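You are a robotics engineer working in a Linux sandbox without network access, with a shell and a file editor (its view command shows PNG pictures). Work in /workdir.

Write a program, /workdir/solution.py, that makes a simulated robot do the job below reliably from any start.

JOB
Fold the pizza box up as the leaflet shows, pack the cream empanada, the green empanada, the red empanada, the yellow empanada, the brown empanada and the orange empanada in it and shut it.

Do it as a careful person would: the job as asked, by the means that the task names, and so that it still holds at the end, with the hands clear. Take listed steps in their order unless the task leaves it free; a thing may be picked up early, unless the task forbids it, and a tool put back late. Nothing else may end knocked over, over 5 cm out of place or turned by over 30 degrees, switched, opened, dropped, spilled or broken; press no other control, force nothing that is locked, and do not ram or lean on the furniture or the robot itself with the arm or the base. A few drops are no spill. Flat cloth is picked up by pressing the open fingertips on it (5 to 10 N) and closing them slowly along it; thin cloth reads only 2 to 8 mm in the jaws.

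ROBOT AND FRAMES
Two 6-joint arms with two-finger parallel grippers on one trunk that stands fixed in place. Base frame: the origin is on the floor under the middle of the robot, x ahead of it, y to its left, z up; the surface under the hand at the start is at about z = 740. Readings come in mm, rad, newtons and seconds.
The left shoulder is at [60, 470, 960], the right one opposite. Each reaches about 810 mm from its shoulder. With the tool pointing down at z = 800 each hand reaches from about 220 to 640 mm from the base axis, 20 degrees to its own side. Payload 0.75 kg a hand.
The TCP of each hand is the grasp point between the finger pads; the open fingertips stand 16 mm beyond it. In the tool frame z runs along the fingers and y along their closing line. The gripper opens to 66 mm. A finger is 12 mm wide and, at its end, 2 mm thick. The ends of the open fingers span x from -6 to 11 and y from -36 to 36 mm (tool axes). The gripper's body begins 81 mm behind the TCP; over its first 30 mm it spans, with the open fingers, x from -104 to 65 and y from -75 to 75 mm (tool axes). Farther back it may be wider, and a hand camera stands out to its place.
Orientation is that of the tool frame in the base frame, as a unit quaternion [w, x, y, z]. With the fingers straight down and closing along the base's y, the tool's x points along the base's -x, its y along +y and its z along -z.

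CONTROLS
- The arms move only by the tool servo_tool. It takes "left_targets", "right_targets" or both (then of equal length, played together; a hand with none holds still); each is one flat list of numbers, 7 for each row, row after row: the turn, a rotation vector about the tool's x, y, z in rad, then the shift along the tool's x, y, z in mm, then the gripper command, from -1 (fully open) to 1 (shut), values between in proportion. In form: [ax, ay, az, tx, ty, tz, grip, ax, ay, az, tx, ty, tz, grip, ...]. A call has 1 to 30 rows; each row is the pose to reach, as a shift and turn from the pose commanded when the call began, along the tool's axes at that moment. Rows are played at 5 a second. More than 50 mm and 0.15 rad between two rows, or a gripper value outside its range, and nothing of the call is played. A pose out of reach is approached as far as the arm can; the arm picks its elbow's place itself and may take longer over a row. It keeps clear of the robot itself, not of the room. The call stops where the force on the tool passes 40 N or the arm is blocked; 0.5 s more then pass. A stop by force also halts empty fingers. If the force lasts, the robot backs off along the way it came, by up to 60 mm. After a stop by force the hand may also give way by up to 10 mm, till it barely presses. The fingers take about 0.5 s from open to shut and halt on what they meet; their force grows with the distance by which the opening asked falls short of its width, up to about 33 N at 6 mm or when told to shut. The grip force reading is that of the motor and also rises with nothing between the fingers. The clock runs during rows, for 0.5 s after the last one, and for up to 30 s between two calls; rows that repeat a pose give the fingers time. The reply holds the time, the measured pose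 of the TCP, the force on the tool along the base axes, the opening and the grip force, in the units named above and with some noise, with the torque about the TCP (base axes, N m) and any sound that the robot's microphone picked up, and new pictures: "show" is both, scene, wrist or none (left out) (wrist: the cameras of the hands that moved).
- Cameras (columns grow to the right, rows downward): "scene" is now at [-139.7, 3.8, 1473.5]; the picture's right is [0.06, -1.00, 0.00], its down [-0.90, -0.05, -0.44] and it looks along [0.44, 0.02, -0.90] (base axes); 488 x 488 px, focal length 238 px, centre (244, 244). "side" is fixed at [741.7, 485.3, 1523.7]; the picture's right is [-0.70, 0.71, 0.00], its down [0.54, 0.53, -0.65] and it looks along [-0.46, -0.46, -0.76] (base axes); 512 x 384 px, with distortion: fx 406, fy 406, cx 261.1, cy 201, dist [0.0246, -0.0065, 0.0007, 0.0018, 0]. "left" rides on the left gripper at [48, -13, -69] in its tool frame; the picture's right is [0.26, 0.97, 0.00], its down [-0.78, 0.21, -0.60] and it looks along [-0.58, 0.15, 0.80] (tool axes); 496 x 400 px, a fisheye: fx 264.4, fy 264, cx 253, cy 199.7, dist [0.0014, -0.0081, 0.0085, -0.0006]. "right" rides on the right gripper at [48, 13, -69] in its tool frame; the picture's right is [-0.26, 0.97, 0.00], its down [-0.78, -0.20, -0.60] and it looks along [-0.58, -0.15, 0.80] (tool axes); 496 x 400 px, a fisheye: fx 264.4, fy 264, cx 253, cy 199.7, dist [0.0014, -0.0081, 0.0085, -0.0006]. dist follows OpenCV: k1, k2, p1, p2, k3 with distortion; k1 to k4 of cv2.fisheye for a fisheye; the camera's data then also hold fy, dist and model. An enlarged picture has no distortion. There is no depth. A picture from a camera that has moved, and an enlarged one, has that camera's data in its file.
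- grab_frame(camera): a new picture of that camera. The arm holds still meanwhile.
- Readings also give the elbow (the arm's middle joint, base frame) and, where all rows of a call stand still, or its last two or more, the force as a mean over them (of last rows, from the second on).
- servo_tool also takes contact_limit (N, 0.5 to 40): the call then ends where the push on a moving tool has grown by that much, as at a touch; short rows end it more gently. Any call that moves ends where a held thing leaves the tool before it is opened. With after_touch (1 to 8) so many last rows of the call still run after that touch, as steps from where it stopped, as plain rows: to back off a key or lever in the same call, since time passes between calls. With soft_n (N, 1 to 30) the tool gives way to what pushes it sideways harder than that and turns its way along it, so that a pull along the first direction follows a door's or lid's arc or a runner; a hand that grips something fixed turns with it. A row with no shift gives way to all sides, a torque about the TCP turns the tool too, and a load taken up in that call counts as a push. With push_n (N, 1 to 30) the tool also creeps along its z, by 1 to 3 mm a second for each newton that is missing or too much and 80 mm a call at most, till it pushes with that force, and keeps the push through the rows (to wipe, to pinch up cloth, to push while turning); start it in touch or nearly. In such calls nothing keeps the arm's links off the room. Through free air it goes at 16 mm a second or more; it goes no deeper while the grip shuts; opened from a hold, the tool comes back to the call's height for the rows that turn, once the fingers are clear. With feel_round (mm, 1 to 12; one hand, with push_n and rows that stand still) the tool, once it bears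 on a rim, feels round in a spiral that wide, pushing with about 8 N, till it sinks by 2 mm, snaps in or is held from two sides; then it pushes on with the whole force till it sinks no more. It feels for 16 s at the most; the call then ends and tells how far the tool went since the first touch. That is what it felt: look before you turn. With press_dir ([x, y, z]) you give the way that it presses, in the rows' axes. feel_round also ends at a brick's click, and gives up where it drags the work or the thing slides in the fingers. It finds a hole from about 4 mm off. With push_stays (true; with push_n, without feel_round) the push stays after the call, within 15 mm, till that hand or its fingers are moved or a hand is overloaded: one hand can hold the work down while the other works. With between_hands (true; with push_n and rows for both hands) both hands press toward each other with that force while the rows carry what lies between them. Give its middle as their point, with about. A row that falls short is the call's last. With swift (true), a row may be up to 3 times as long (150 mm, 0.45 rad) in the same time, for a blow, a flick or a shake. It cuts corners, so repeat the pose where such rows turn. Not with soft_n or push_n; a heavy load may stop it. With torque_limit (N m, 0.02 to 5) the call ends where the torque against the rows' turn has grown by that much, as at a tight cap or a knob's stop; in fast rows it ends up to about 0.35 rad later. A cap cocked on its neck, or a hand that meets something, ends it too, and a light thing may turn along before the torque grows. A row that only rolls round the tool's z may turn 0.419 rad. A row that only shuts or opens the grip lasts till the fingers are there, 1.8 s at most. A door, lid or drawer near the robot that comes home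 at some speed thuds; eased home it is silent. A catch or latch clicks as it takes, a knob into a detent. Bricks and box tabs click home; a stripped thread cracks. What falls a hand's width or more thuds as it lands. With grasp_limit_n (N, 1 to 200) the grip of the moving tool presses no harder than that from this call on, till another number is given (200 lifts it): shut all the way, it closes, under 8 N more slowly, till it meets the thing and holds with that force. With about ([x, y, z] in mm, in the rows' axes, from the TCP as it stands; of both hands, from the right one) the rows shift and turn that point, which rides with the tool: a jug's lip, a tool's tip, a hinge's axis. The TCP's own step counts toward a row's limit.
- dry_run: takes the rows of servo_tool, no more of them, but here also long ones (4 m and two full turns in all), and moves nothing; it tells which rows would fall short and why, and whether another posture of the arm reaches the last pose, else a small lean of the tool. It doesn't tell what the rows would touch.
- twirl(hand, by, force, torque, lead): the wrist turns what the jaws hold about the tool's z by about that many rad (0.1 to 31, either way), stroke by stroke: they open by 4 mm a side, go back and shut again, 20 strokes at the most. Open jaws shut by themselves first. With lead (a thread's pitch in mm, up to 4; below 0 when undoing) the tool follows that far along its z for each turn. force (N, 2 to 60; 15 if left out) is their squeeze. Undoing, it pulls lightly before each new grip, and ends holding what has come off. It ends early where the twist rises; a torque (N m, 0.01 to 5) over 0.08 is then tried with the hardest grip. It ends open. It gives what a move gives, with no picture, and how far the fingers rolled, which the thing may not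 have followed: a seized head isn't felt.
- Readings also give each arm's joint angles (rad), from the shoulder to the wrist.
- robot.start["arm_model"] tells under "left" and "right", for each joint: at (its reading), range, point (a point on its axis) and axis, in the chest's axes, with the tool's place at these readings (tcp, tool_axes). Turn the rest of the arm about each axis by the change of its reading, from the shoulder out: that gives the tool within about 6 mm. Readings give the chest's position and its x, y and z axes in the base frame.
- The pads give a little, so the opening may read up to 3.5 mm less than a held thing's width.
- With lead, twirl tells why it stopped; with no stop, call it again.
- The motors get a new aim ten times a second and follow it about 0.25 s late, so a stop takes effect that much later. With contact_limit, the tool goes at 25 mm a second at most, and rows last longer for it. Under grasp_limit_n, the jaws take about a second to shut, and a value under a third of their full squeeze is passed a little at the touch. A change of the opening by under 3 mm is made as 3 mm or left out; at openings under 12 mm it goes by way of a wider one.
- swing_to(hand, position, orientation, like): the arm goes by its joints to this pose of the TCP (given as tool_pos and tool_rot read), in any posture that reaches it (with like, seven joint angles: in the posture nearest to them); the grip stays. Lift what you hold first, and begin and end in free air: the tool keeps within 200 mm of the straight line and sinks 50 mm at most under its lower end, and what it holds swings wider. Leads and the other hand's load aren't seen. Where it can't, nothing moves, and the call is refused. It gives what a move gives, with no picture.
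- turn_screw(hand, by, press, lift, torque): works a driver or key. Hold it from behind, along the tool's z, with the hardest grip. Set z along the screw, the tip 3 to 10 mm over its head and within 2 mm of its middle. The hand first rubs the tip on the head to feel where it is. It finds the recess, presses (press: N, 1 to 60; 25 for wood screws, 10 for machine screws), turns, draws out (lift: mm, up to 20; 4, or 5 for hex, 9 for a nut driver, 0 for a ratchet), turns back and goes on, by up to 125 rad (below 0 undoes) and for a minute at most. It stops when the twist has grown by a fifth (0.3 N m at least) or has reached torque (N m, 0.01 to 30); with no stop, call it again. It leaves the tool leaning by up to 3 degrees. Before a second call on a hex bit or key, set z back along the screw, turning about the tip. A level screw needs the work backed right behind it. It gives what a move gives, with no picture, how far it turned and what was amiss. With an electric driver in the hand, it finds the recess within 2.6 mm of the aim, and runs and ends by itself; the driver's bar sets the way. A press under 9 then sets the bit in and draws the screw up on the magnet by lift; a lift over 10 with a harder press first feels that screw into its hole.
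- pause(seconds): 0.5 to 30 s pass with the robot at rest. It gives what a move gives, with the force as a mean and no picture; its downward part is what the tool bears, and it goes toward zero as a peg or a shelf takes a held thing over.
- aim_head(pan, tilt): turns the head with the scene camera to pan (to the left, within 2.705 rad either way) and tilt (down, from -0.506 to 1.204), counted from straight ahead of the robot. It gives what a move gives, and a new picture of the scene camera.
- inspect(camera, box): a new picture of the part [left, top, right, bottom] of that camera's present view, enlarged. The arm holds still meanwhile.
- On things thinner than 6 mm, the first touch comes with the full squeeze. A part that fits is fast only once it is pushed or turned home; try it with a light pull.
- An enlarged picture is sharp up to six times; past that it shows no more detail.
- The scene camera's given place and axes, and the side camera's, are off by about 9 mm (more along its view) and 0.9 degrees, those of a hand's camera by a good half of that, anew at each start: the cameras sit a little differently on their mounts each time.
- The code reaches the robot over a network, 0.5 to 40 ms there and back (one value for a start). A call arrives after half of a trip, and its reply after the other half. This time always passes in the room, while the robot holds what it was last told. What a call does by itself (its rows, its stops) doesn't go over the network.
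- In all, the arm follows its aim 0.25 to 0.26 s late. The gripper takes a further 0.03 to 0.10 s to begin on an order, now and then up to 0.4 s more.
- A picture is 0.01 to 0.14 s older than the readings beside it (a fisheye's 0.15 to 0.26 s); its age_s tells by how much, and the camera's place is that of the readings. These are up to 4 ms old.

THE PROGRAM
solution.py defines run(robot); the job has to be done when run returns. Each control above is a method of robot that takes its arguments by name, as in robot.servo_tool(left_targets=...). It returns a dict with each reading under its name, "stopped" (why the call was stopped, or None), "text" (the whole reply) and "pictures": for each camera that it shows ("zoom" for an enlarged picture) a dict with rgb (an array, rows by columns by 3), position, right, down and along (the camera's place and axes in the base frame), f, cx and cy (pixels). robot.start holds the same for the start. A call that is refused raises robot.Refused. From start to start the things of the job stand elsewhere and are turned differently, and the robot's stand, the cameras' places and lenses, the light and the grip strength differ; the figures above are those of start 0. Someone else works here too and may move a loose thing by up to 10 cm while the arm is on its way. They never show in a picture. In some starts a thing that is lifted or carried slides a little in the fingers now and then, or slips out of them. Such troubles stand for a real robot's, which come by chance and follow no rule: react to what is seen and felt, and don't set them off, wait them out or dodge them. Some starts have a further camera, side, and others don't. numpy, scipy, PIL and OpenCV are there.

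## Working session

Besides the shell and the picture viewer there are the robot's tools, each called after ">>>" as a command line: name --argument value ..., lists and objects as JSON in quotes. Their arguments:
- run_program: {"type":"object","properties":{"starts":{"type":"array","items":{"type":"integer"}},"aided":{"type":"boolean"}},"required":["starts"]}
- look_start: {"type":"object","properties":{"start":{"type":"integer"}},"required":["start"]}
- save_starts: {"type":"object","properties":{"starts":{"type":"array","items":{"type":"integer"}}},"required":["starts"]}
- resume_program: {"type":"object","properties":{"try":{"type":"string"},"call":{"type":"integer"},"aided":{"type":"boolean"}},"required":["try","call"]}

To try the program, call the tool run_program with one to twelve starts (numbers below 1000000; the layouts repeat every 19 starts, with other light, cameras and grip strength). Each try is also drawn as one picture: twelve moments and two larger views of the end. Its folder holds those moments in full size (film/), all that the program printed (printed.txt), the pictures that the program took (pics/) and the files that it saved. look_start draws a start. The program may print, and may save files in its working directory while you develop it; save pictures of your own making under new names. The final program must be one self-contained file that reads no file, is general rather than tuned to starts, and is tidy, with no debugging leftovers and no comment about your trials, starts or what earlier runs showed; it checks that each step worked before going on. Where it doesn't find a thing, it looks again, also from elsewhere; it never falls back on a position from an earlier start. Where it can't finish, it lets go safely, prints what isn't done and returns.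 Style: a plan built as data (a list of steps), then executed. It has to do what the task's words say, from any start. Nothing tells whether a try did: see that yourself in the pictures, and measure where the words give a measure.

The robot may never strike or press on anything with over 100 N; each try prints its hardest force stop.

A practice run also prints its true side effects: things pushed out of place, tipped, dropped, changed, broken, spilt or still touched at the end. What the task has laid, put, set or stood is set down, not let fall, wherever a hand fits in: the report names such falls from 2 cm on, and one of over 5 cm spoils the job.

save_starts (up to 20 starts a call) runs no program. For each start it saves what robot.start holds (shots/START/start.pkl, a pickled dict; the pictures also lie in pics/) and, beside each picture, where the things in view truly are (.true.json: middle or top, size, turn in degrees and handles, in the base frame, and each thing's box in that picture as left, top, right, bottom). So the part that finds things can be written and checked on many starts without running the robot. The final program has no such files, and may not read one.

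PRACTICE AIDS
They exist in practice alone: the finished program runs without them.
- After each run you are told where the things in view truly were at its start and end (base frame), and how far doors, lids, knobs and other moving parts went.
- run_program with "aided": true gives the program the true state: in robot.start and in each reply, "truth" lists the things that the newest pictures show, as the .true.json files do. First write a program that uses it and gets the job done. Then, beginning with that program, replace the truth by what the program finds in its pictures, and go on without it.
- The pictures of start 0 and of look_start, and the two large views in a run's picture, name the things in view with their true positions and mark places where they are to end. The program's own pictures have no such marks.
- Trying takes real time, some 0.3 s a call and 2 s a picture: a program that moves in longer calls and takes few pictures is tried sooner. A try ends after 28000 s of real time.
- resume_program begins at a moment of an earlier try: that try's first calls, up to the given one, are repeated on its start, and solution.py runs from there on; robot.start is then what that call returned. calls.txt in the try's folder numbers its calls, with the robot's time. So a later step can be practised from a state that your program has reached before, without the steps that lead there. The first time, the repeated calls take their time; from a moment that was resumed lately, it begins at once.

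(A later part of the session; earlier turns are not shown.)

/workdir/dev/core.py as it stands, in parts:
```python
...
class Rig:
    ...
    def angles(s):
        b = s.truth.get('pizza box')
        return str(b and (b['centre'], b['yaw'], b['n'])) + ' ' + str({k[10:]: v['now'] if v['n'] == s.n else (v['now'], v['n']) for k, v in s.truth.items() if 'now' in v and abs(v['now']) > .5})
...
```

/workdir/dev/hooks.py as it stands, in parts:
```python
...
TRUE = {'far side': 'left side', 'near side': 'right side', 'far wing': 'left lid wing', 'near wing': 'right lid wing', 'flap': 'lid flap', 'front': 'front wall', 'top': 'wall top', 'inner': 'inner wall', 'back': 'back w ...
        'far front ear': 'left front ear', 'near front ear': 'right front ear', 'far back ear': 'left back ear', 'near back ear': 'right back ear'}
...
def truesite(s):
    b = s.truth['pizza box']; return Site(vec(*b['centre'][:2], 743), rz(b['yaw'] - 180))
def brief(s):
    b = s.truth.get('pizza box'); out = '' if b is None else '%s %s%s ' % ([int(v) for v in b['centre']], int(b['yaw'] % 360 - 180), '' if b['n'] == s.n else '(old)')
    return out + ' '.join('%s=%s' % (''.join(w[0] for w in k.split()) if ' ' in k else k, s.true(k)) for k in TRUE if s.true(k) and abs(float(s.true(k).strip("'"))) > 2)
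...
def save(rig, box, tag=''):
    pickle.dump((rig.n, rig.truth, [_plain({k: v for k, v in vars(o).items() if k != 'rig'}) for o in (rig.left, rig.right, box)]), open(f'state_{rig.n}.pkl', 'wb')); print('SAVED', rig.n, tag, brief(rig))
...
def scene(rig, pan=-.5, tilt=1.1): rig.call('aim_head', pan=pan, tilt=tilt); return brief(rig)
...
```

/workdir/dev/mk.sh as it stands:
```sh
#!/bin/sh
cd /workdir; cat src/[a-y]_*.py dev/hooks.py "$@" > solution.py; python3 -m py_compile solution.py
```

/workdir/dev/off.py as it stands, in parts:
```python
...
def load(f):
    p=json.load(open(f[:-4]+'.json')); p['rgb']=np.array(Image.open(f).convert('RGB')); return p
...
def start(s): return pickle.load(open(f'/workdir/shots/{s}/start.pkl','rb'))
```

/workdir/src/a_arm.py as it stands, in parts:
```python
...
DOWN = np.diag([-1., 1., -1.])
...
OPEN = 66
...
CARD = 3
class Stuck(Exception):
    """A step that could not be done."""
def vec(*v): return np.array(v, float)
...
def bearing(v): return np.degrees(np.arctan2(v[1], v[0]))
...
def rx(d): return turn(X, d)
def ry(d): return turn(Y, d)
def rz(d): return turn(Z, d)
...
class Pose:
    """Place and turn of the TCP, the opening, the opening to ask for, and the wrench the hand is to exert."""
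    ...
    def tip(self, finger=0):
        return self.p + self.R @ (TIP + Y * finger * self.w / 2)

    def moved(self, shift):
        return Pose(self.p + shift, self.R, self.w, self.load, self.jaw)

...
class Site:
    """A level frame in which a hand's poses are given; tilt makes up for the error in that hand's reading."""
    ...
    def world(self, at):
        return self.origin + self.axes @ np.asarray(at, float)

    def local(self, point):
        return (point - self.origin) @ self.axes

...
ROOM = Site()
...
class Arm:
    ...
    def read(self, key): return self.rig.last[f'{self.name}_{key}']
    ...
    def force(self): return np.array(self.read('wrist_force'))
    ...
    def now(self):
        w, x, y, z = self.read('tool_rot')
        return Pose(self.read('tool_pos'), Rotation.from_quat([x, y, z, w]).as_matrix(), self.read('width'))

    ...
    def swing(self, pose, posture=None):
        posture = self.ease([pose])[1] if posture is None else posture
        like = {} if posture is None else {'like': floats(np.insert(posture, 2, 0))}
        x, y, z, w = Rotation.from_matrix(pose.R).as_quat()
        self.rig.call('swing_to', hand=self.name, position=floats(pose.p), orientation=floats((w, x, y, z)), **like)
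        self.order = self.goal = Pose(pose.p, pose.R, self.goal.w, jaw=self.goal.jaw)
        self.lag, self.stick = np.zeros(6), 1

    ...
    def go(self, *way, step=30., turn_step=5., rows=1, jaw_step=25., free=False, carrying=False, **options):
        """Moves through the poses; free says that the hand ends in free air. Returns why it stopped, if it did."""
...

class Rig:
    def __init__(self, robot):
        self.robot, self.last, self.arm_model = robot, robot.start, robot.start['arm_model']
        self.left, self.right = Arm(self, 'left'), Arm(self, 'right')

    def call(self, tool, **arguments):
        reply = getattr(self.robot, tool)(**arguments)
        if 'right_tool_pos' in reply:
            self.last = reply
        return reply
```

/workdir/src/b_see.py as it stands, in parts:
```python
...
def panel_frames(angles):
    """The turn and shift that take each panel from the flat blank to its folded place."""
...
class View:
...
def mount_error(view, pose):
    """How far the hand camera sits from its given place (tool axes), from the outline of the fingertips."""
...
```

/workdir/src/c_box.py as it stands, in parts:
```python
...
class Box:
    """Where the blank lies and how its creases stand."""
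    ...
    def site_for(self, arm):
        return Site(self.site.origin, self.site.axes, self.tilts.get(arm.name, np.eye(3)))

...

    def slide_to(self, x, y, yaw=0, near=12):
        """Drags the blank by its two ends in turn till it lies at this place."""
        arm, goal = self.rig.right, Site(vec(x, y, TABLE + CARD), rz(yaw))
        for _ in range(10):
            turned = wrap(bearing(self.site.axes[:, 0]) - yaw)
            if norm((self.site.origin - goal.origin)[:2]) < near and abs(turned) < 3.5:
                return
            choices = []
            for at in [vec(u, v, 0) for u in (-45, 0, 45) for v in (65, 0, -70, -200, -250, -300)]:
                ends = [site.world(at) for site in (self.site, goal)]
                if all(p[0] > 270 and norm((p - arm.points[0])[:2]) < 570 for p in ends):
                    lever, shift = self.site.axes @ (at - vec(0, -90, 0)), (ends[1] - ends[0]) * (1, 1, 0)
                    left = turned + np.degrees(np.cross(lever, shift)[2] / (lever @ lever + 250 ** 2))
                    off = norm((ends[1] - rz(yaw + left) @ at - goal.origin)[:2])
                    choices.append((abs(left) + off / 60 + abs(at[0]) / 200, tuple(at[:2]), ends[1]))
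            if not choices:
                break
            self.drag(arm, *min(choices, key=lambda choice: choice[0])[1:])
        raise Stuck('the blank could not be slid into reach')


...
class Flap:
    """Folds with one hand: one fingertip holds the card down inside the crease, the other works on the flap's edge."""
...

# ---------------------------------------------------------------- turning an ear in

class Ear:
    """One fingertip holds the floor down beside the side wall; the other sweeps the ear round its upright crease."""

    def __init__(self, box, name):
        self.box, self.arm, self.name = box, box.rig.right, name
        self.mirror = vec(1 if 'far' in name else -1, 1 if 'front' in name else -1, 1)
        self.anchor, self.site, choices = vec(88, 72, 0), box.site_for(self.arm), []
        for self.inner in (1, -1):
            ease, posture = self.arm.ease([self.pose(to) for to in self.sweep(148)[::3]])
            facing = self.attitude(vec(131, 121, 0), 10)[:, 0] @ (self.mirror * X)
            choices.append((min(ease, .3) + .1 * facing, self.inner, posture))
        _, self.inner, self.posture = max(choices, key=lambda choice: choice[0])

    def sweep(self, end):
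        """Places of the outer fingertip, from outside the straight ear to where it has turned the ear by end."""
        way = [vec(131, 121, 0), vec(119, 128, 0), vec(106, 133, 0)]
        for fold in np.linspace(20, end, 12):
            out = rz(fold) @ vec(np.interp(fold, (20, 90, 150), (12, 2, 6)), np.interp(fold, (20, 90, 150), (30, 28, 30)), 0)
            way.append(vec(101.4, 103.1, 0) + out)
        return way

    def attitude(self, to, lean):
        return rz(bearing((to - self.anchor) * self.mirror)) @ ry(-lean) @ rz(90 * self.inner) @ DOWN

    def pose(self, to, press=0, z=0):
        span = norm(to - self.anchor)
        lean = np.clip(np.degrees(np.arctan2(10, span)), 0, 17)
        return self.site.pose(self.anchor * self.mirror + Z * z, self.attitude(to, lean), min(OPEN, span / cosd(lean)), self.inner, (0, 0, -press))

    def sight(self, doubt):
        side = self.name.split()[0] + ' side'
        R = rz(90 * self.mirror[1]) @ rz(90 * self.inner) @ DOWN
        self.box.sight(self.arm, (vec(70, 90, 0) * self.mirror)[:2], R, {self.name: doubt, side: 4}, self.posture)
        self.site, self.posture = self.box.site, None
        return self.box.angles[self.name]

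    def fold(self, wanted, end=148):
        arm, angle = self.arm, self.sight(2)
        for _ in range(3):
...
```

View /workdir/tmp/m.png

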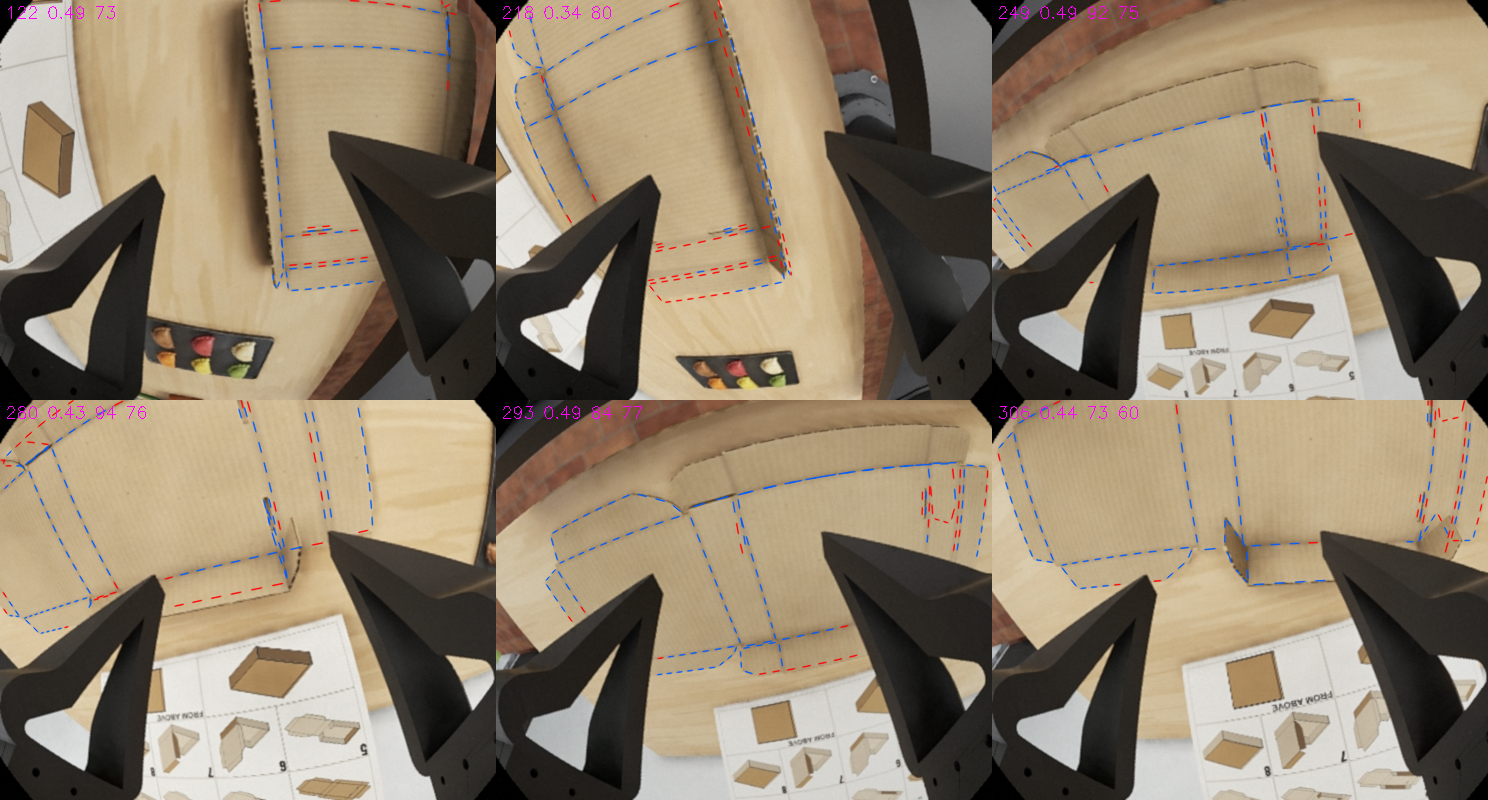

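```bash
cd /workdir; python3 - <<'E'
import re
s=open('src/c_box.py').read()
i=s.index('# ---------------------------------------------------------------- turning an ear in')
s=s[:i]+'''# ---------------------------------------------------------------- turning an ear in

class Ear:
    """While the left hand holds the blank down, the right pinches an ear from above and turns it round its crease."""

    def __init__(self, box, name):
        self.box, self.arm, self.name, self.side = box, box.rig.right, name, name.split()[0] + ' side'
        self.mirror = vec(1 if 'far' in name else -1, 1 if 'front' in name else -1, 1)
        choices = []
        for self.roll in (90, -90):
            ease, posture = self.arm.ease([self.pose(80, fold, OPEN) for fold in range(0, 166, 15)])
            choices.append((ease, self.roll, posture))
        self.ease, self.roll, self.posture = max(choices, key=lambda choice: choice[0])

    def pose(self, side, fold, w, above=0):
        R, t = panel_frames({self.side: side, self.name: fold})[self.name]
        grip = ry(-90 * self.mirror[0]) @ rz(self.roll - 90)
        return self.box.site_for(self.arm).pose(R @ (vec(133 + above, 143, -CARD / 2) * self.mirror) + t, R @ grip, w)

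    def sight(self, doubt):
        R = rz(bearing(self.box.site.axes.T @ self.pose(90, self.box.angles.get(self.name, 0), OPEN).R[:, 0]) + 180) @ DOWN
        self.box.sight(self.arm, (vec(90, 110, 0) * self.mirror)[:2], R, {self.name: doubt, self.side: 4}, self.posture)
        self.posture = None
        return self.box.angles[self.side], self.box.angles[self.name]

    def fold(self, wanted, end=165):
        arm, (side, angle) = self.arm, self.sight(2)
        for _ in range(3):
            if angle > wanted:
                return
            upright = max(side, 83)
            arm.go(self.pose(side, angle, 40, 50), self.pose(side, angle, 40), free=True, grasp_limit_n=200)
            arm.go(self.pose(side, angle, 0), rows=4, grasp_limit_n=20)
            log = 'w%.1f g%.0f' % (arm.now().w, arm.grip())
            for part in np.array_split(np.linspace(angle + 5, end, 18), 3):
                arm.go(*[self.pose(upright, fold, 0) for fold in part], turn_step=8, show='wrist')
                log += ' |%s,%s w%.1f F%s' % (self.box.rig.true(self.name), self.box.rig.true(self.side), arm.now().w, np.round(arm.force()))
            arm.go(*[self.pose(upright, fold, 0) for fold in np.linspace(end, 95, 10)], turn_step=8)
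            arm.go(self.pose(upright, 92, 30), self.pose(upright, 92, 40, 50), jaw_step=10, free=True)
            self.box.angles[self.name] = .53 * end
            side, angle = self.sight(10)
            print('   ', self.name, log, '=> seen %.0f true %s' % (angle, self.box.rig.true(self.name)))
        raise Stuck(f'the {self.name} does not stay in')
'''
s=s.replace('''    def slide_to(self, x''','''    def hold(self, at, force=20, lean=35):
        """Presses the blank down with the left hand, which leans to its own side."""
        arm, site = self.rig.left, self.site_for(self.rig.left)
        def pose(z, press=0): return site.pose((*at, z), rx(-lean) @ rz(-90) @ DOWN, 20, force=(0, 0, -press))
        arm.swing(pose(130))
        arm.go(pose(20), free=True, grasp_limit_n=200)
        arm.go(arm.touch(pose(8, force)))

    def release(self):
        arm = self.rig.left
        here = arm.goal
        arm.go(*(Pose(here.p + shift, here.R, here.w) for shift in (Z * 5, vec(0, 30, 110), vec(-30, 150, 200))), free=True)

    def slide_to(self, x''')
open('src/c_box.py','w').write(s)
s=open('src/a_arm.py').read()
s=s.replace('''

class Rig:''','''
    def touch(self, pose, depth=30):
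        """Lowers the hand from this pose till it no longer follows; returns the pose at the height where it rests."""
        light = Pose(pose.p, pose.R, pose.w, jaw=pose.jaw)
        self.go(light)
        for down in range(5, depth + 6, 5):
            before = self.now().p[2]
            if self.go(light.moved(-Z * down), rows=2) or (before - self.now().p[2] < 2 and self.force()[2] > 5):
                return pose.moved(Z * (self.now().p[2] - pose.p[2]))
        raise Stuck('the fingers met nothing')


class Rig:''')
open('src/a_arm.py','w').write(s)
s=open('dev/hooks.py').read()
s+='''_look = Box.look
def _aided_look(s, arm, *a, **k):
    view = arm.view(); r = s.rig; s.prior = (dict(s.angles), s.site)
    if 'pizza box' in r.truth:
        t = truesite(r); last = getattr(s, 'lasttrue', None)
        if last is not None: s.site = Site(t.world(last.local(s.site.origin)), t.axes @ last.axes.T @ s.site.axes, s.site.tilt)
        s.lasttrue = t
    def true_angles(): return {n: r.truth['pizza box ' + m]['now'] for n, m in TRUE.items() if 'pizza box ' + m in r.truth}
    s.angles.update(true_angles()); arm.view = lambda: view
    try: ok = _look(s, arm, *a, **k)
    finally: del arm.view
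    s.angles.update(true_angles()); return ok
def aided(): Box.look = _aided_look
'''
open('dev/hooks.py','w').write(s)
E
cat > dev/t8.py <<'E'
def begin(robot):
    rig=Rig(robot); box=Box(rig,truesite(rig)); a=rig.right
    for arm in (rig.left,a): arm.mount,q=mount_error(View(robot.start['pictures'][arm.name]),arm.now())
    rig.left.swing(ROOM.pose((330,400,1030),DOWN,66))
    box.sight(a,(0,0),DOWN,swing=a.ease([box.site.pose((0,0,150),DOWN,66)])[1]); print('twist',box.twists,box.site.origin,brief(rig))
    return rig,box
def run(robot):
    aided(); rig,box=begin(robot)
    for name,want,end in (('far side',72,143),('near side',72,143)):
        t=time.time()
        try:
            box.slide_to(405,-250,near=18); Flap(box,name).fold(want,end)
        except Stuck as e: print('STUCK',e)
        save(rig,box,name+' %.0fs'%(time.time()-t))
    box.slide_to(405,-240,near=18); save(rig,box,'slid')
    for names,at in ((('far front ear','far back ear'),(-45,185)),(('near back ear','near front ear'),(45,185))):
        box.hold(at); print('left',rig.left.now().tip(),rig.left.force())
        for name in names:
            try:
                e=Ear(box,name); print('ease',e.ease,e.roll); e.fold(75)
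            except Stuck as e: print('STUCK',e)
            save(rig,box,name); print('left',rig.left.now().tip(),rig.left.force())
        box.release()
    print(scene(rig)); save(rig,box,'end')
E
sh dev/mk.sh dev/t8.py; python3 - <<'E'
import pickle,numpy as np
s=pickle.load(open('/workdir/shots/0/start.pkl','rb')); print(np.round(s['arm_model']['right']['range'],2).tolist())
E
```

```text
[[-3.05, 3.05], [-1.82, 1.22], [0.0, 0.0], [0.03, 3.11], [-3.05, 3.05], [-1.83, 2.2], [-3.05, 3.05]]
```

>>> run_program --starts '[4,7]' --aided true

```text
start 4: the program crashed; ended at 38 s after 40 calls; force stops 0; side effects: none; picture: runs/070_start4/film.png
truly, at the start (base frame, mm): pizza box middle [359.0, -200.0, 741.0], turned 179.0 degrees; empanada middle [427.0, 194.0, 754.0], turned -91.0 degrees; pizza box inside top [359.0, -201.0, 743.0], turned 179.0 degrees; empanada middle [436.0, 292.0, 754.0], turned -101.0 degrees; empanada middle [505.0, 187.0, 754.0], turned -98.0 degrees; empanada middle [514.0, 285.0, 754.0], turned -88.0 degrees; empanada middle [582.0, 179.0, 754.0], turned -90.0 degrees; empanada middle [592.0, 278.0, 754.0], turned -99.0 degrees; baking sheet middle [508.0, 236.0, 744.0], turned -95.0 degrees; pizza box front wall middle [360.0, -69.0, 741.0], turned to -0.0 degrees (shut 90.0, open 0.0); pizza box wall top middle [360.0, -42.0, 741.0], turned to 0.0 degrees (shut 90.0, open 0.0); pizza box inner wall middle [360.0, -15.0, 741.0], turned to 0.0 degrees (shut 90.0, open 0.0); pizza box right front ear middle [234.0, -66.0, 741.0], turned to -0.0 degrees (shut 90.0, open 0.0); pizza box left front ear middle [485.0, -69.0, 741.0], turned to -0.0 degrees (shut 90.0, open 0.0); pizza box right side middle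 [233.0, -199.0, 741.0], turned to 0.0 degrees (shut 90.0, open 0.0); pizza box left side middle [484.0, -201.0, 741.0], turned to 0.0 degrees (shut 90.0, open 0.0)
truly, at the end (base frame, mm): pizza box middle [388.0, -239.0, 742.0], turned -176.0 degrees; empanada middle [427.0, 194.0, 754.0], turned -91.0 degrees; pizza box inside top [388.0, -240.0, 743.0], turned -176.0 degrees; empanada middle [436.0, 292.0, 754.0], turned -101.0 degrees; empanada middle [505.0, 187.0, 754.0], turned -98.0 degrees; empanada middle [514.0, 285.0, 754.0], turned -88.0 degrees; empanada middle [582.0, 179.0, 754.0], turned -90.0 degrees; empanada middle [592.0, 278.0, 754.0], turned -99.0 degrees; pizza box lid middle [408.0, -494.0, 741.0], turned to -0.0 degrees (shut 90.0, open 0.0); pizza box left lid wing middle [523.0, -488.0, 742.0], turned to 0.0 degrees (shut 90.0, open 0.0); pizza box lid flap middle [417.0, -615.0, 742.0], turned to 0.0 degrees (shut 90.0, open 0.0); pizza box right lid wing middle [292.0, -506.0, 742.0], turned to 0.0 degrees (shut 90.0, open 0.0); pizza box back wall middle [398.0, -369.0, 742.0], turned to -0.0 degrees (shut 90.0, open 0.0); pizza box left back ear middle [523.0, -359.0, 742.0], turned to 0.0 degrees (shut 90.0, open 0.0); pizza box right back ear middle [273.0, -378.0, 742.0], turned to 0.0 degrees (shut 90.0, open 0.0); pizza box left side middle [513.0, -229.0, 742.0], turned to 0.0 degrees (shut 90.0, open 0.0)
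truly, parts that move: pizza box front wall turns from 90 (shut) to 0 (open) degrees: -0 at the start, -0 to -0 on the way, 0 at the end; pizza box wall top turns from 90 (shut) to 0 (open) degrees: 0 at the start, 0 to 0 on the way, 0 at the end; pizza box inner wall turns from 90 (shut) to 0 (open) degrees: 0 at the start, 0 to 0 on the way, 0 at the end; pizza box right front ear turns from 90 (shut) to 0 (open) degrees: -0 at the start, -0 to -0 on the way, -0 at the end; pizza box left front ear turns from 90 (shut) to 0 (open) degrees: -0 at the start, -0 to -0 on the way, -0 at the end; pizza box right side turns from 90 (shut) to 0 (open) degrees: 0 at the start, 0 to 0.1 on the way, 0.1 at the end; pizza box left side turns from 90 (shut) to 0 (open) degrees: 0 at the start, 0 to 0 on the way, 0 at the end; pizza box back wall turns from 90 (shut) to 0 (open) degrees: -0 at the start, -0 to -0 on the way, -0 at the end
twist {'right': np.float64(2.900189560218942)} [ 360.9 -203.2  741.5] [359, -200, 741] -1 
  [14] weak fit (156, np.float64(0.18))
  [17] weak fit (166, np.float64(0.17))
  [20] weak fit (108, np.float64(0.21))
STUCK the box is not to be seen where it was
SAVED 20 far side 23s [388, -239, 742] 4 
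  [24] weak fit (78, np.float64(0.12))
  [27] weak fit (117, np.float64(0.13))
  [30] weak fit (66, np.float64(0.12))
STUCK the box is not to be seen where it was
SAVED 30 near side 11s [388, -239, 742] 4 
  [34] weak fit (77, np.float64(0.13))
  [37] weak fit (115, np.float64(0.13))
  [40] weak fit (68, np.float64(0.1))
Traceback (most recent call last):
  File "solution.py", line 796, in run
    box.slide_to(405,-240,near=18); save(rig,box,'slid')
    ~~~~~~~~~~~~^^^^^^^^^^^^^^^^^^
  File "solution.py", line 516, in slide_to
    self.drag(arm, *min(choices, key=lambda choice: choice[0])[1:])
    ~~~~~~~~~^^^^^^^^^^^^^^^^^^^^^^^^^^^^^^^^^^^^^^^^^^^^^^^^^^^^^^
  File "solution.py", line 474, in drag
    self.sight(arm, at, R, swing=arm.ease([self.site.pose(vec(*at, 150), R, OPEN)])[1])
    ~~~~~~~~~~^^^^^^^^^^^^^^^^^^^^^^^^^^^^^^^^^^^^^^^^^^^^^^^^^^^^^^^^^^^^^^^^^^^^^^^^^
  File "solution.py", line 469, in sight
    raise Stuck('the box is not to be seen where it was')
<run_path>.Stuck: the box is not to be seen where it was

start 7: the program crashed; ended at 42 s after 40 calls; force stops 0; side effects: none; picture: runs/070_start7/film.png
truly, at the start (base frame, mm): pizza box middle [482.0, -236.0, 741.0], turned -160.0 degrees; empanada middle [377.0, 183.0, 754.0], turned -141.0 degrees; pizza box inside top [483.0, -237.0, 743.0], turned -160.0 degrees; empanada middle [458.0, 239.0, 754.0], turned -151.0 degrees; empanada middle [421.0, 119.0, 754.0], turned -148.0 degrees; empanada middle [503.0, 175.0, 754.0], turned -138.0 degrees; empanada middle [466.0, 55.0, 754.0], turned -140.0 degrees; empanada middle [547.0, 111.0, 754.0], turned -149.0 degrees; pizza box right front ear middle [318.0, -155.0, 741.0], turned to -0.0 degrees (shut 90.0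, open 0.0); baking sheet middle [461.0, 148.0, 744.0], turned -145.0 degrees; pizza box front wall middle [437.0, -113.0, 741.0], turned to -0.0 degrees (shut 90.0, open 0.0); pizza box wall top middle [427.0, -87.0, 741.0], turned to 0.0 degrees (shut 90.0, open 0.0); pizza box inner wall middle [418.0, -62.0, 741.0], turned to 0.0 degrees (shut 90.0, open 0.0); pizza box right side middle [364.0, -279.0, 741.0], turned to 0.0 degrees (shut 90.0, open 0.0); pizza box left front ear middle [554.0, -68.0, 741.0], turned to -0.0 degrees (shut 90.0, open 0.0); pizza box right back ear middle [410.0, -401.0, 741.0], turned to 0.0 degrees (shut 90.0, open 0.0)
truly, at the end (base frame, mm): pizza box middle [397.0, -248.0, 742.0], turned -175.0 degrees; empanada middle [377.0, 183.0, 754.0], turned -141.0 degrees; pizza box inside top [397.0, -250.0, 743.0], turned -175.0 degrees; empanada middle [458.0, 239.0, 754.0], turned -151.0 degrees; empanada middle [421.0, 119.0, 754.0], turned -148.0 degrees; empanada middle [503.0, 175.0, 754.0], turned -138.0 degrees; empanada middle [466.0, 55.0, 754.0], turned -140.0 degrees; empanada middle [547.0, 111.0, 754.0], turned -149.0 degrees; pizza box right lid wing middle [302.0, -516.0, 742.0], turned to 0.0 degrees (shut 90.0, open 0.0); pizza box right back ear middle [282.0, -388.0, 742.0], turned to 0.0 degrees (shut 90.0, open 0.0); pizza box lid middle [417.0, -504.0, 741.0], turned to 0.0 degrees (shut 90.0, open 0.0); pizza box back wall middle [408.0, -379.0, 741.0], turned to -0.0 degrees (shut 90.0, open 0.0); pizza box lid flap middle [427.0, -624.0, 742.0], turned to 0.0 degrees (shut 90.0, open 0.0); pizza box left lid wing middle [533.0, -498.0, 742.0], turned to 0.0 degrees (shut 90.0, open 0.0); pizza box right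 side middle [272.0, -258.0, 742.0], turned to 0.0 degrees (shut 90.0, open 0.0); pizza box left back ear middle [533.0, -368.0, 742.0], turned to 0.0 degrees (shut 90.0, open 0.0)
truly, parts that move: pizza box right front ear turns from 90 (shut) to 0 (open) degrees: -0 at the start, -0 to -0 on the way, 0 at the end; pizza box front wall turns from 90 (shut) to 0 (open) degrees: -0 at the start, -0 to -0 on the way, -0 at the end; pizza box wall top turns from 90 (shut) to 0 (open) degrees: 0 at the start, 0 to 0 on the way, 0 at the end; pizza box inner wall turns from 90 (shut) to 0 (open) degrees: 0 at the start, 0 to 0 on the way, 0 at the end; pizza box right side turns from 90 (shut) to 0 (open) degrees: 0 at the start, 0 to 0 on the way, 0 at the end; pizza box left front ear turns from 90 (shut) to 0 (open) degrees: -0 at the start, -0 to -0 on the way, -0 at the end; pizza box right back ear turns from 90 (shut) to 0 (open) degrees: 0 at the start, 0 to 0 on the way, 0 at the end; pizza box left side turns from 90 (shut) to 0 (open) degrees: 0 at the start, 0 to 0 on the way, 0 at the end
twist {'right': np.float64(-1.6261996228754088)} [ 480.  -237.   743.1] [482, -236, 741] 20 
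  [14] weak fit (56, np.float64(0.08))
  [17] weak fit (59, np.float64(0.07))
  [20] weak fit (50, np.float64(0.07))
STUCK the box is not to be seen where it was
SAVED 20 far side 31s [397, -248, 742] 5 
  [24] weak fit (52, np.float64(0.06))
  [27] weak fit (62, np.float64(0.07))
  [30] weak fit (58, np.float64(0.08))
STUCK the box is not to be seen where it was
SAVED 30 near side 11s [397, -248, 742] 5 
  [34] weak fit (51, np.float64(0.04))
  [37] weak fit (59, np.float64(0.07))
  [40] weak fit (53, np.float64(0.06))
Traceback (most recent call last):
  File "solution.py", line 796, in run
    box.slide_to(405,-240,near=18); save(rig,box,'slid')
    ~~~~~~~~~~~~^^^^^^^^^^^^^^^^^^
  File "solution.py", line 516, in slide_to
    self.drag(arm, *min(choices, key=lambda choice: choice[0])[1:])
    ~~~~~~~~~^^^^^^^^^^^^^^^^^^^^^^^^^^^^^^^^^^^^^^^^^^^^^^^^^^^^^^
  File "solution.py", line 474, in drag
    self.sight(arm, at, R, swing=arm.ease([self.site.pose(vec(*at, 150), R, OPEN)])[1])
    ~~~~~~~~~~^^^^^^^^^^^^^^^^^^^^^^^^^^^^^^^^^^^^^^^^^^^^^^^^^^^^^^^^^^^^^^^^^^^^^^^^^
  File "solution.py", line 469, in sight
    raise Stuck('the box is not to be seen where it was')
<run_path>.Stuck: the box is not to be seen where it was
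```

```bash
cd /workdir; python3 - <<'E'
s=open('dev/hooks.py').read()
s=s.replace("s.site = Site(t.world(last.local(s.site.origin)), t.axes @ last.axes.T @ s.site.axes, s.site.tilt)","s.site = Site(t.world(last.local(s.lastsite.origin)), t.axes @ last.axes.T @ s.lastsite.axes, s.site.tilt)")
s=s.replace("s.angles.update(true_angles()); return ok","s.angles.update(true_angles()); s.lastsite = s.site; return ok")
open('dev/hooks.py','w').write(s)
E
sh dev/mk.sh dev/t8.py
```

```text
(no output)
```

>>> run_program --starts '[4,7]' --aided true

```text
start 4: the program ran to its end; ended at 690 s after 474 calls; force stops 5, the hardest at 70 N; side effects: none; picture: runs/071_start4/film.png
truly, at the start (base frame, mm): pizza box middle [359.0, -200.0, 741.0], turned 179.0 degrees; empanada middle [427.0, 194.0, 754.0], turned -91.0 degrees; pizza box inside top [359.0, -201.0, 743.0], turned 179.0 degrees; empanada middle [436.0, 292.0, 754.0], turned -101.0 degrees; empanada middle [505.0, 187.0, 754.0], turned -98.0 degrees; empanada middle [514.0, 285.0, 754.0], turned -88.0 degrees; empanada middle [582.0, 179.0, 754.0], turned -90.0 degrees; empanada middle [592.0, 278.0, 754.0], turned -99.0 degrees; baking sheet middle [508.0, 236.0, 744.0], turned -95.0 degrees; pizza box front wall middle [360.0, -69.0, 741.0], turned to -0.0 degrees (shut 90.0, open 0.0); pizza box wall top middle [360.0, -42.0, 741.0], turned to 0.0 degrees (shut 90.0, open 0.0); pizza box inner wall middle [360.0, -15.0, 741.0], turned to 0.0 degrees (shut 90.0, open 0.0); pizza box right front ear middle [234.0, -66.0, 741.0], turned to -0.0 degrees (shut 90.0, open 0.0); pizza box left front ear middle [485.0, -69.0, 741.0], turned to -0.0 degrees (shut 90.0, open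 0.0); pizza box right side middle [233.0, -199.0, 741.0], turned to 0.0 degrees (shut 90.0, open 0.0); pizza box left side middle [484.0, -201.0, 741.0], turned to 0.0 degrees (shut 90.0, open 0.0)
truly, at the end (base frame, mm): pizza box middle [341.0, -240.0, 742.0], turned 167.0 degrees; empanada middle [427.0, 194.0, 754.0], turned -91.0 degrees; pizza box inside top [340.0, -241.0, 743.0], turned 167.0 degrees; empanada middle [436.0, 292.0, 754.0], turned -101.0 degrees; empanada middle [505.0, 187.0, 754.0], turned -98.0 degrees; empanada middle [514.0, 285.0, 754.0], turned -88.0 degrees; empanada middle [582.0, 179.0, 754.0], turned -90.0 degrees; empanada middle [592.0, 278.0, 754.0], turned -99.0 degrees; pizza box right side middle [230.0, -213.0, 762.0], turned to 58.7 degrees (shut 90.0, open 0.0); pizza box right front ear middle [260.0, -85.0, 762.0], turned to -0.0 degrees (shut 90.0, open 0.0); pizza box front wall middle [371.0, -112.0, 742.0], turned to 0.0 degrees (shut 90.0, open 0.0); pizza box wall top middle [377.0, -86.0, 742.0], turned to -0.1 degrees (shut 90.0, open 0.0); pizza box inner wall middle [383.0, -60.0, 741.0], turned to 0.1 degrees (shut 90.0, open 0.0); pizza box right back ear middle [200.0, -340.0, 762.0], turned to 0.0 degrees (shut 90.0, open 0.0); pizza box left side middle [452.0, -266.0, 762.0], turned to 57.0 degrees (shut 90.0, open 0.0); pizza box left front ear middle [482.0, -137.0, 762.0], turned to 2.2 degrees (shut 90.0, open 0.0)
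truly, parts that move: pizza box front wall turns from 90 (shut) to 0 (open) degrees: -0 at the start, -3.3 to 0.3 on the way, 0 at the end; pizza box wall top turns from 90 (shut) to 0 (open) degrees: 0 at the start, -0.1 to 0.9 on the way, -0.1 at the end; pizza box inner wall turns from 90 (shut) to 0 (open) degrees: 0 at the start, 0 to 1.8 on the way, 0.1 at the end; pizza box right front ear turns from 90 (shut) to 0 (open) degrees: -0 at the start, -1.3 to -0 on the way, -0 at the end; pizza box left front ear turns from 90 (shut) to 0 (open) degrees: -0 at the start, -11.4 to 2.2 on the way, 2.2 at the end; pizza box right side turns from 90 (shut) to 0 (open) degrees: 0 at the start, 0 to 135 on the way, 58.7 at the end; pizza box left side turns from 90 (shut) to 0 (open) degrees: 0 at the start, 0 to 140.3 on the way, 57 at the end; pizza box back wall turns from 90 (shut) to 0 (open) degrees: -0 at the start, -0 to 2 on the way, -0 at the end
,59 w0.0 F[-4. -2. 11.] |0,59 w0.0 F[-3. -1. 10.] => seen 0 true 0
  [419] right hand out of reach, approached as far as the arm can: row 15 (row 15: the arm would meet the robot's body; short by 6.0 mm an
  [420] right hand out of reach, approached as far as the arm can: row 1 (row 1: the arm would meet the robot's body; short by 14.0 mm and
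    near back ear w33.5 g1 |0,59' w0.8 F[-2. -2.  0.] |0,59 w0.8 F[-2. -3.  1.] |0,59 w0.8 F[1. 0. 1.] => seen 0 true 0
  [429] right hand out of reach, approached as far as the arm can: row 14 (row 14: the arm would meet the robot's body; short by 4.0 mm an
  [430] right hand out of reach, approached as far as the arm can: row 1 (row 1: the arm would meet the robot's body; short by 12.0 mm and
    near back ear w33.1 g0 |0,59' w0.0 F[-2. -2.  0.] |0,59 w0.0 F[-1. -2.  1.] |0,59 w0.0 F[0. 0. 1.] => seen 0 true 0
STUCK the near back ear does not stay in
SAVED 438 near back ear [341, -240, 742] -13 fs=57 ns=59' fbe=3'
left [434.7 -73.8 755.6] [-0.1  0.   1.6]
ease 0.6308726833552781 -90
  [443] right hand out of reach, approached as far as the arm can: row 8 (row 8: the arm would meet the robot's body; short by 22.0 mm and
  [444] right hand out of reach, approached as far as the arm can: row 1 (row 1: the arm would meet the robot's body; short by 12.0 mm and
    near front ear w31.7 g0 |-0,59 w0.0 F[ 3.  3. -2.] |-0,59 w0.0 F[ 2.  4. -2.] |-0,59 w0.0 F[ 2.  2. -2.] => seen -0 true -0
  [453] right hand out of reach, approached as far as the arm can: row 19 (row 19: the arm would meet the robot's body; short by 24.0 mm a
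  [454] right hand out of reach, approached as far as the arm can: row 1 (row 1: the arm would meet the robot's body; short by 12.0 mm and
    near front ear w31.7 g0 |-0,59 w0.0 F[ 3.  4. -2.] |-0,59 w0.0 F[ 2.  4. -2.] |-0,59 w0.0 F[ 2.  3. -3.] => seen -0 true -0
  [463] right hand out of reach, approached as far as the arm can: row 19 (row 19: the arm would meet the robot's body; short by 19.0 mm a
  [464] right hand out of reach, approached as far as the arm can: row 1 (row 1: the arm would meet the robot's body; short by 12.0 mm and
    near front ear w31.5 g0 |-0,59 w0.0 F[ 3.  4. -1.] |-0,59 w0.0 F[ 2.  4. -2.] |-0,59 w0.0 F[ 2.  3. -1.] => seen -0 true -0
STUCK the near front ear does not stay in
SAVED 472 near front ear [341, -240, 742] -13 fs=57 ns=59 fbe=3'
left [434.6 -73.9 755.7] [-0.3  0.3  1.3]
[341, -240, 742] -13 fs=57 ns=59 fbe=3'
SAVED 474 end [341, -240, 742] -13 fs=57 ns=59 fbe=3'

start 7: the program crashed; ended at 571 s after 395 calls; force stops 2, the hardest at 41 N; side effects: none; picture: runs/071_start7/film.png
truly, at the start (base frame, mm): pizza box middle [482.0, -236.0, 741.0], turned -160.0 degrees; empanada middle [377.0, 183.0, 754.0], turned -141.0 degrees; pizza box inside top [483.0, -237.0, 743.0], turned -160.0 degrees; empanada middle [458.0, 239.0, 754.0], turned -151.0 degrees; empanada middle [421.0, 119.0, 754.0], turned -148.0 degrees; empanada middle [503.0, 175.0, 754.0], turned -138.0 degrees; empanada middle [466.0, 55.0, 754.0], turned -140.0 degrees; empanada middle [547.0, 111.0, 754.0], turned -149.0 degrees; pizza box right front ear middle [318.0, -155.0, 741.0], turned to -0.0 degrees (shut 90.0, open 0.0); baking sheet middle [461.0, 148.0, 744.0], turned -145.0 degrees; pizza box front wall middle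 [437.0, -113.0, 741.0], turned to -0.0 degrees (shut 90.0, open 0.0); pizza box wall top middle [427.0, -87.0, 741.0], turned to 0.0 degrees (shut 90.0, open 0.0); pizza box inner wall middle [418.0, -62.0, 741.0], turned to 0.0 degrees (shut 90.0, open 0.0); pizza box right side middle [364.0, -279.0, 741.0], turned to 0.0 degrees (shut 90.0, open 0.0); pizza box left front ear middle [554.0, -68.0, 741.0], turned to -0.0 degrees (shut 90.0, open 0.0); pizza box right back ear middle [410.0, -401.0, 741.0], turned to 0.0 degrees (shut 90.0, open 0.0)
truly, at the end (base frame, mm): pizza box middle [345.0, -238.0, 742.0], turned 160.0 degrees; empanada middle [377.0, 183.0, 754.0], turned -141.0 degrees; pizza box inside top [344.0, -239.0, 743.0], turned 160.0 degrees; empanada middle [458.0, 239.0, 754.0], turned -151.0 degrees; empanada middle [421.0, 119.0, 754.0], turned -148.0 degrees; empanada middle [503.0, 175.0, 754.0], turned -138.0 degrees; empanada middle [466.0, 55.0, 754.0], turned -140.0 degrees; empanada middle [547.0, 111.0, 754.0], turned -149.0 degrees; pizza box left back ear middle [409.0, -400.0, 760.0], turned to -1.5 degrees (shut 90.0, open 0.0); pizza box left side middle [454.0, -277.0, 761.0], turned to 54.1 degrees (shut 90.0, open 0.0); pizza box left lid wing middle [365.0, -521.0, 742.0], turned to 0.1 degrees (shut 90.0, open 0.0); pizza box back wall middle [300.0, -361.0, 741.0], turned to 0.0 degrees (shut 90.0, open 0.0); pizza box lid middle [257.0, -478.0, 741.0], turned to 0.0 degrees (shut 90.0, open 0.0); baking sheet middle [461.0, 148.0, 744.0], turned -145.0 degrees; pizza box right front ear middle [282.0, -74.0, 761.0], turned to 0.0 degrees (shut 90.0, open 0.0); pizza box inner wall middle [408.0, -64.0, 741.0], turned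 to 0.1 degrees (shut 90.0, open 0.0)
truly, parts that move: pizza box right front ear turns from 90 (shut) to 0 (open) degrees: -0 at the start, -1.2 to 0.1 on the way, 0 at the end; pizza box front wall turns from 90 (shut) to 0 (open) degrees: -0 at the start, -0.6 to 0.3 on the way, -0.1 at the end; pizza box wall top turns from 90 (shut) to 0 (open) degrees: 0 at the start, -0.1 to 0.2 on the way, -0 at the end; pizza box inner wall turns from 90 (shut) to 0 (open) degrees: 0 at the start, 0 to 0.3 on the way, 0.1 at the end; pizza box right side turns from 90 (shut) to 0 (open) degrees: 0 at the start, 0 to 133.4 on the way, 55 at the end; pizza box left front ear turns from 90 (shut) to 0 (open) degrees: -0 at the start, -12.1 to 0.5 on the way, -0.9 at the end; pizza box right back ear turns from 90 (shut) to 0 (open) degrees: 0 at the start, -1.2 to 0.1 on the way, 0.1 at the end; pizza box left side turns from 90 (shut) to 0 (open) degrees: 0 at the start, 0 to 140.8 on the way, 54.1 at the end
2 at its end (1 is at the shoulder); short by 18.0 
    far front ear w35.8 g0 |-1,73 w0.0 F[ 2.  0. -0.] |-1,73 w0.0 F[ 4.  3. -1.] |-1,73 w0.0 F[-5. -3.  1.] => seen -1 true -1
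  [350] right hand out of reach, approached as far as the arm can: row 10 (row 10: the arm is stretched; short by 6.0 mm and 0.07 rad)
  [351] right hand out of reach, approached as far as the arm can: row 1 (row 1: the arm is stretched; short by 7.0 mm and 0.052 rad)
    far front ear w34.9 g0 |-1,73 w0.0 F[ 7.  4. -2.] |-1,73 w0.0 F[ 6.  3. -2.] |-1,73 w0.0 F[-6. -3.  0.] => seen -1 true -1
STUCK the far front ear does not stay in
SAVED 359 far front ear [409, -233, 742] -2 fs=73 ns=55
left [371.2 -49.4 747.4] [ 3.5 -5.  10.7]
ease 0.14124745899680713 -90
    far back ear w0.0 g19 |-1,58 w0.0 F[ 4.  1. -1.] |-1,58 w0.0 F[-5. -1.  1.] |-1,46 w0.0 F[-5. -2.  2.] => seen -1 true -1
    far back ear w0.0 g16 |-2,55 w0.0 F[ 4. -0. -1.] |-2,55 w0.0 F[-3. -1.  1.] |-2,40 w0.0 F[-5. -1.  3.] => seen -2 true -2
    far back ear w0.0 g19 |-2,54 w0.0 F[ 3.  1. -2.] |-2,54 w0.0 F[-3. -1.  1.] |-2,45 w0.0 F[-5. -0.  2.] => seen -2 true -2
STUCK the far back ear does not stay in
SAVED 393 far back ear [345, -238, 742] -20 fs=54' ns=55
left [367.1 -47.9 746.9] [ 0.3  0.4 14.6]
Traceback (most recent call last):
  File "solution.py", line 798, in run
    box.hold(at); print('left',rig.left.now().tip(),rig.left.force())
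    ~~~~~~~~^^^^
  File "solution.py", line 490, in hold
    arm.swing(pose(130))
    ~~~~~~~~~^^^^^^^^^^^
  File "solution.py", line 161, in swing
    self.rig.call('swing_to', hand=self.name, position=floats(pose.p), orientation=floats((w, x, y, z)), **like)
    ~~~~~~~~~~~~~^^^^^^^^^^^^^^^^^^^^^^^^^^^^^^^^^^^^^^^^^^^^^^^^^^^^^^^^^^^^^^^^^^^^^^^^^^^^^^^^^^^^^^^^^^^^^^^
  File "solution.py", line 734, in <lambda>
    Rig.call = lambda s, tool, **k: _note(s, _call(s, tool, **k))
                                             ~~~~~^^^^^^^^^^^^^^
  File "solution.py", line 228, in call
    reply = getattr(self.robot, tool)(**arguments)
Refused: it found no way there; nothing moved
```

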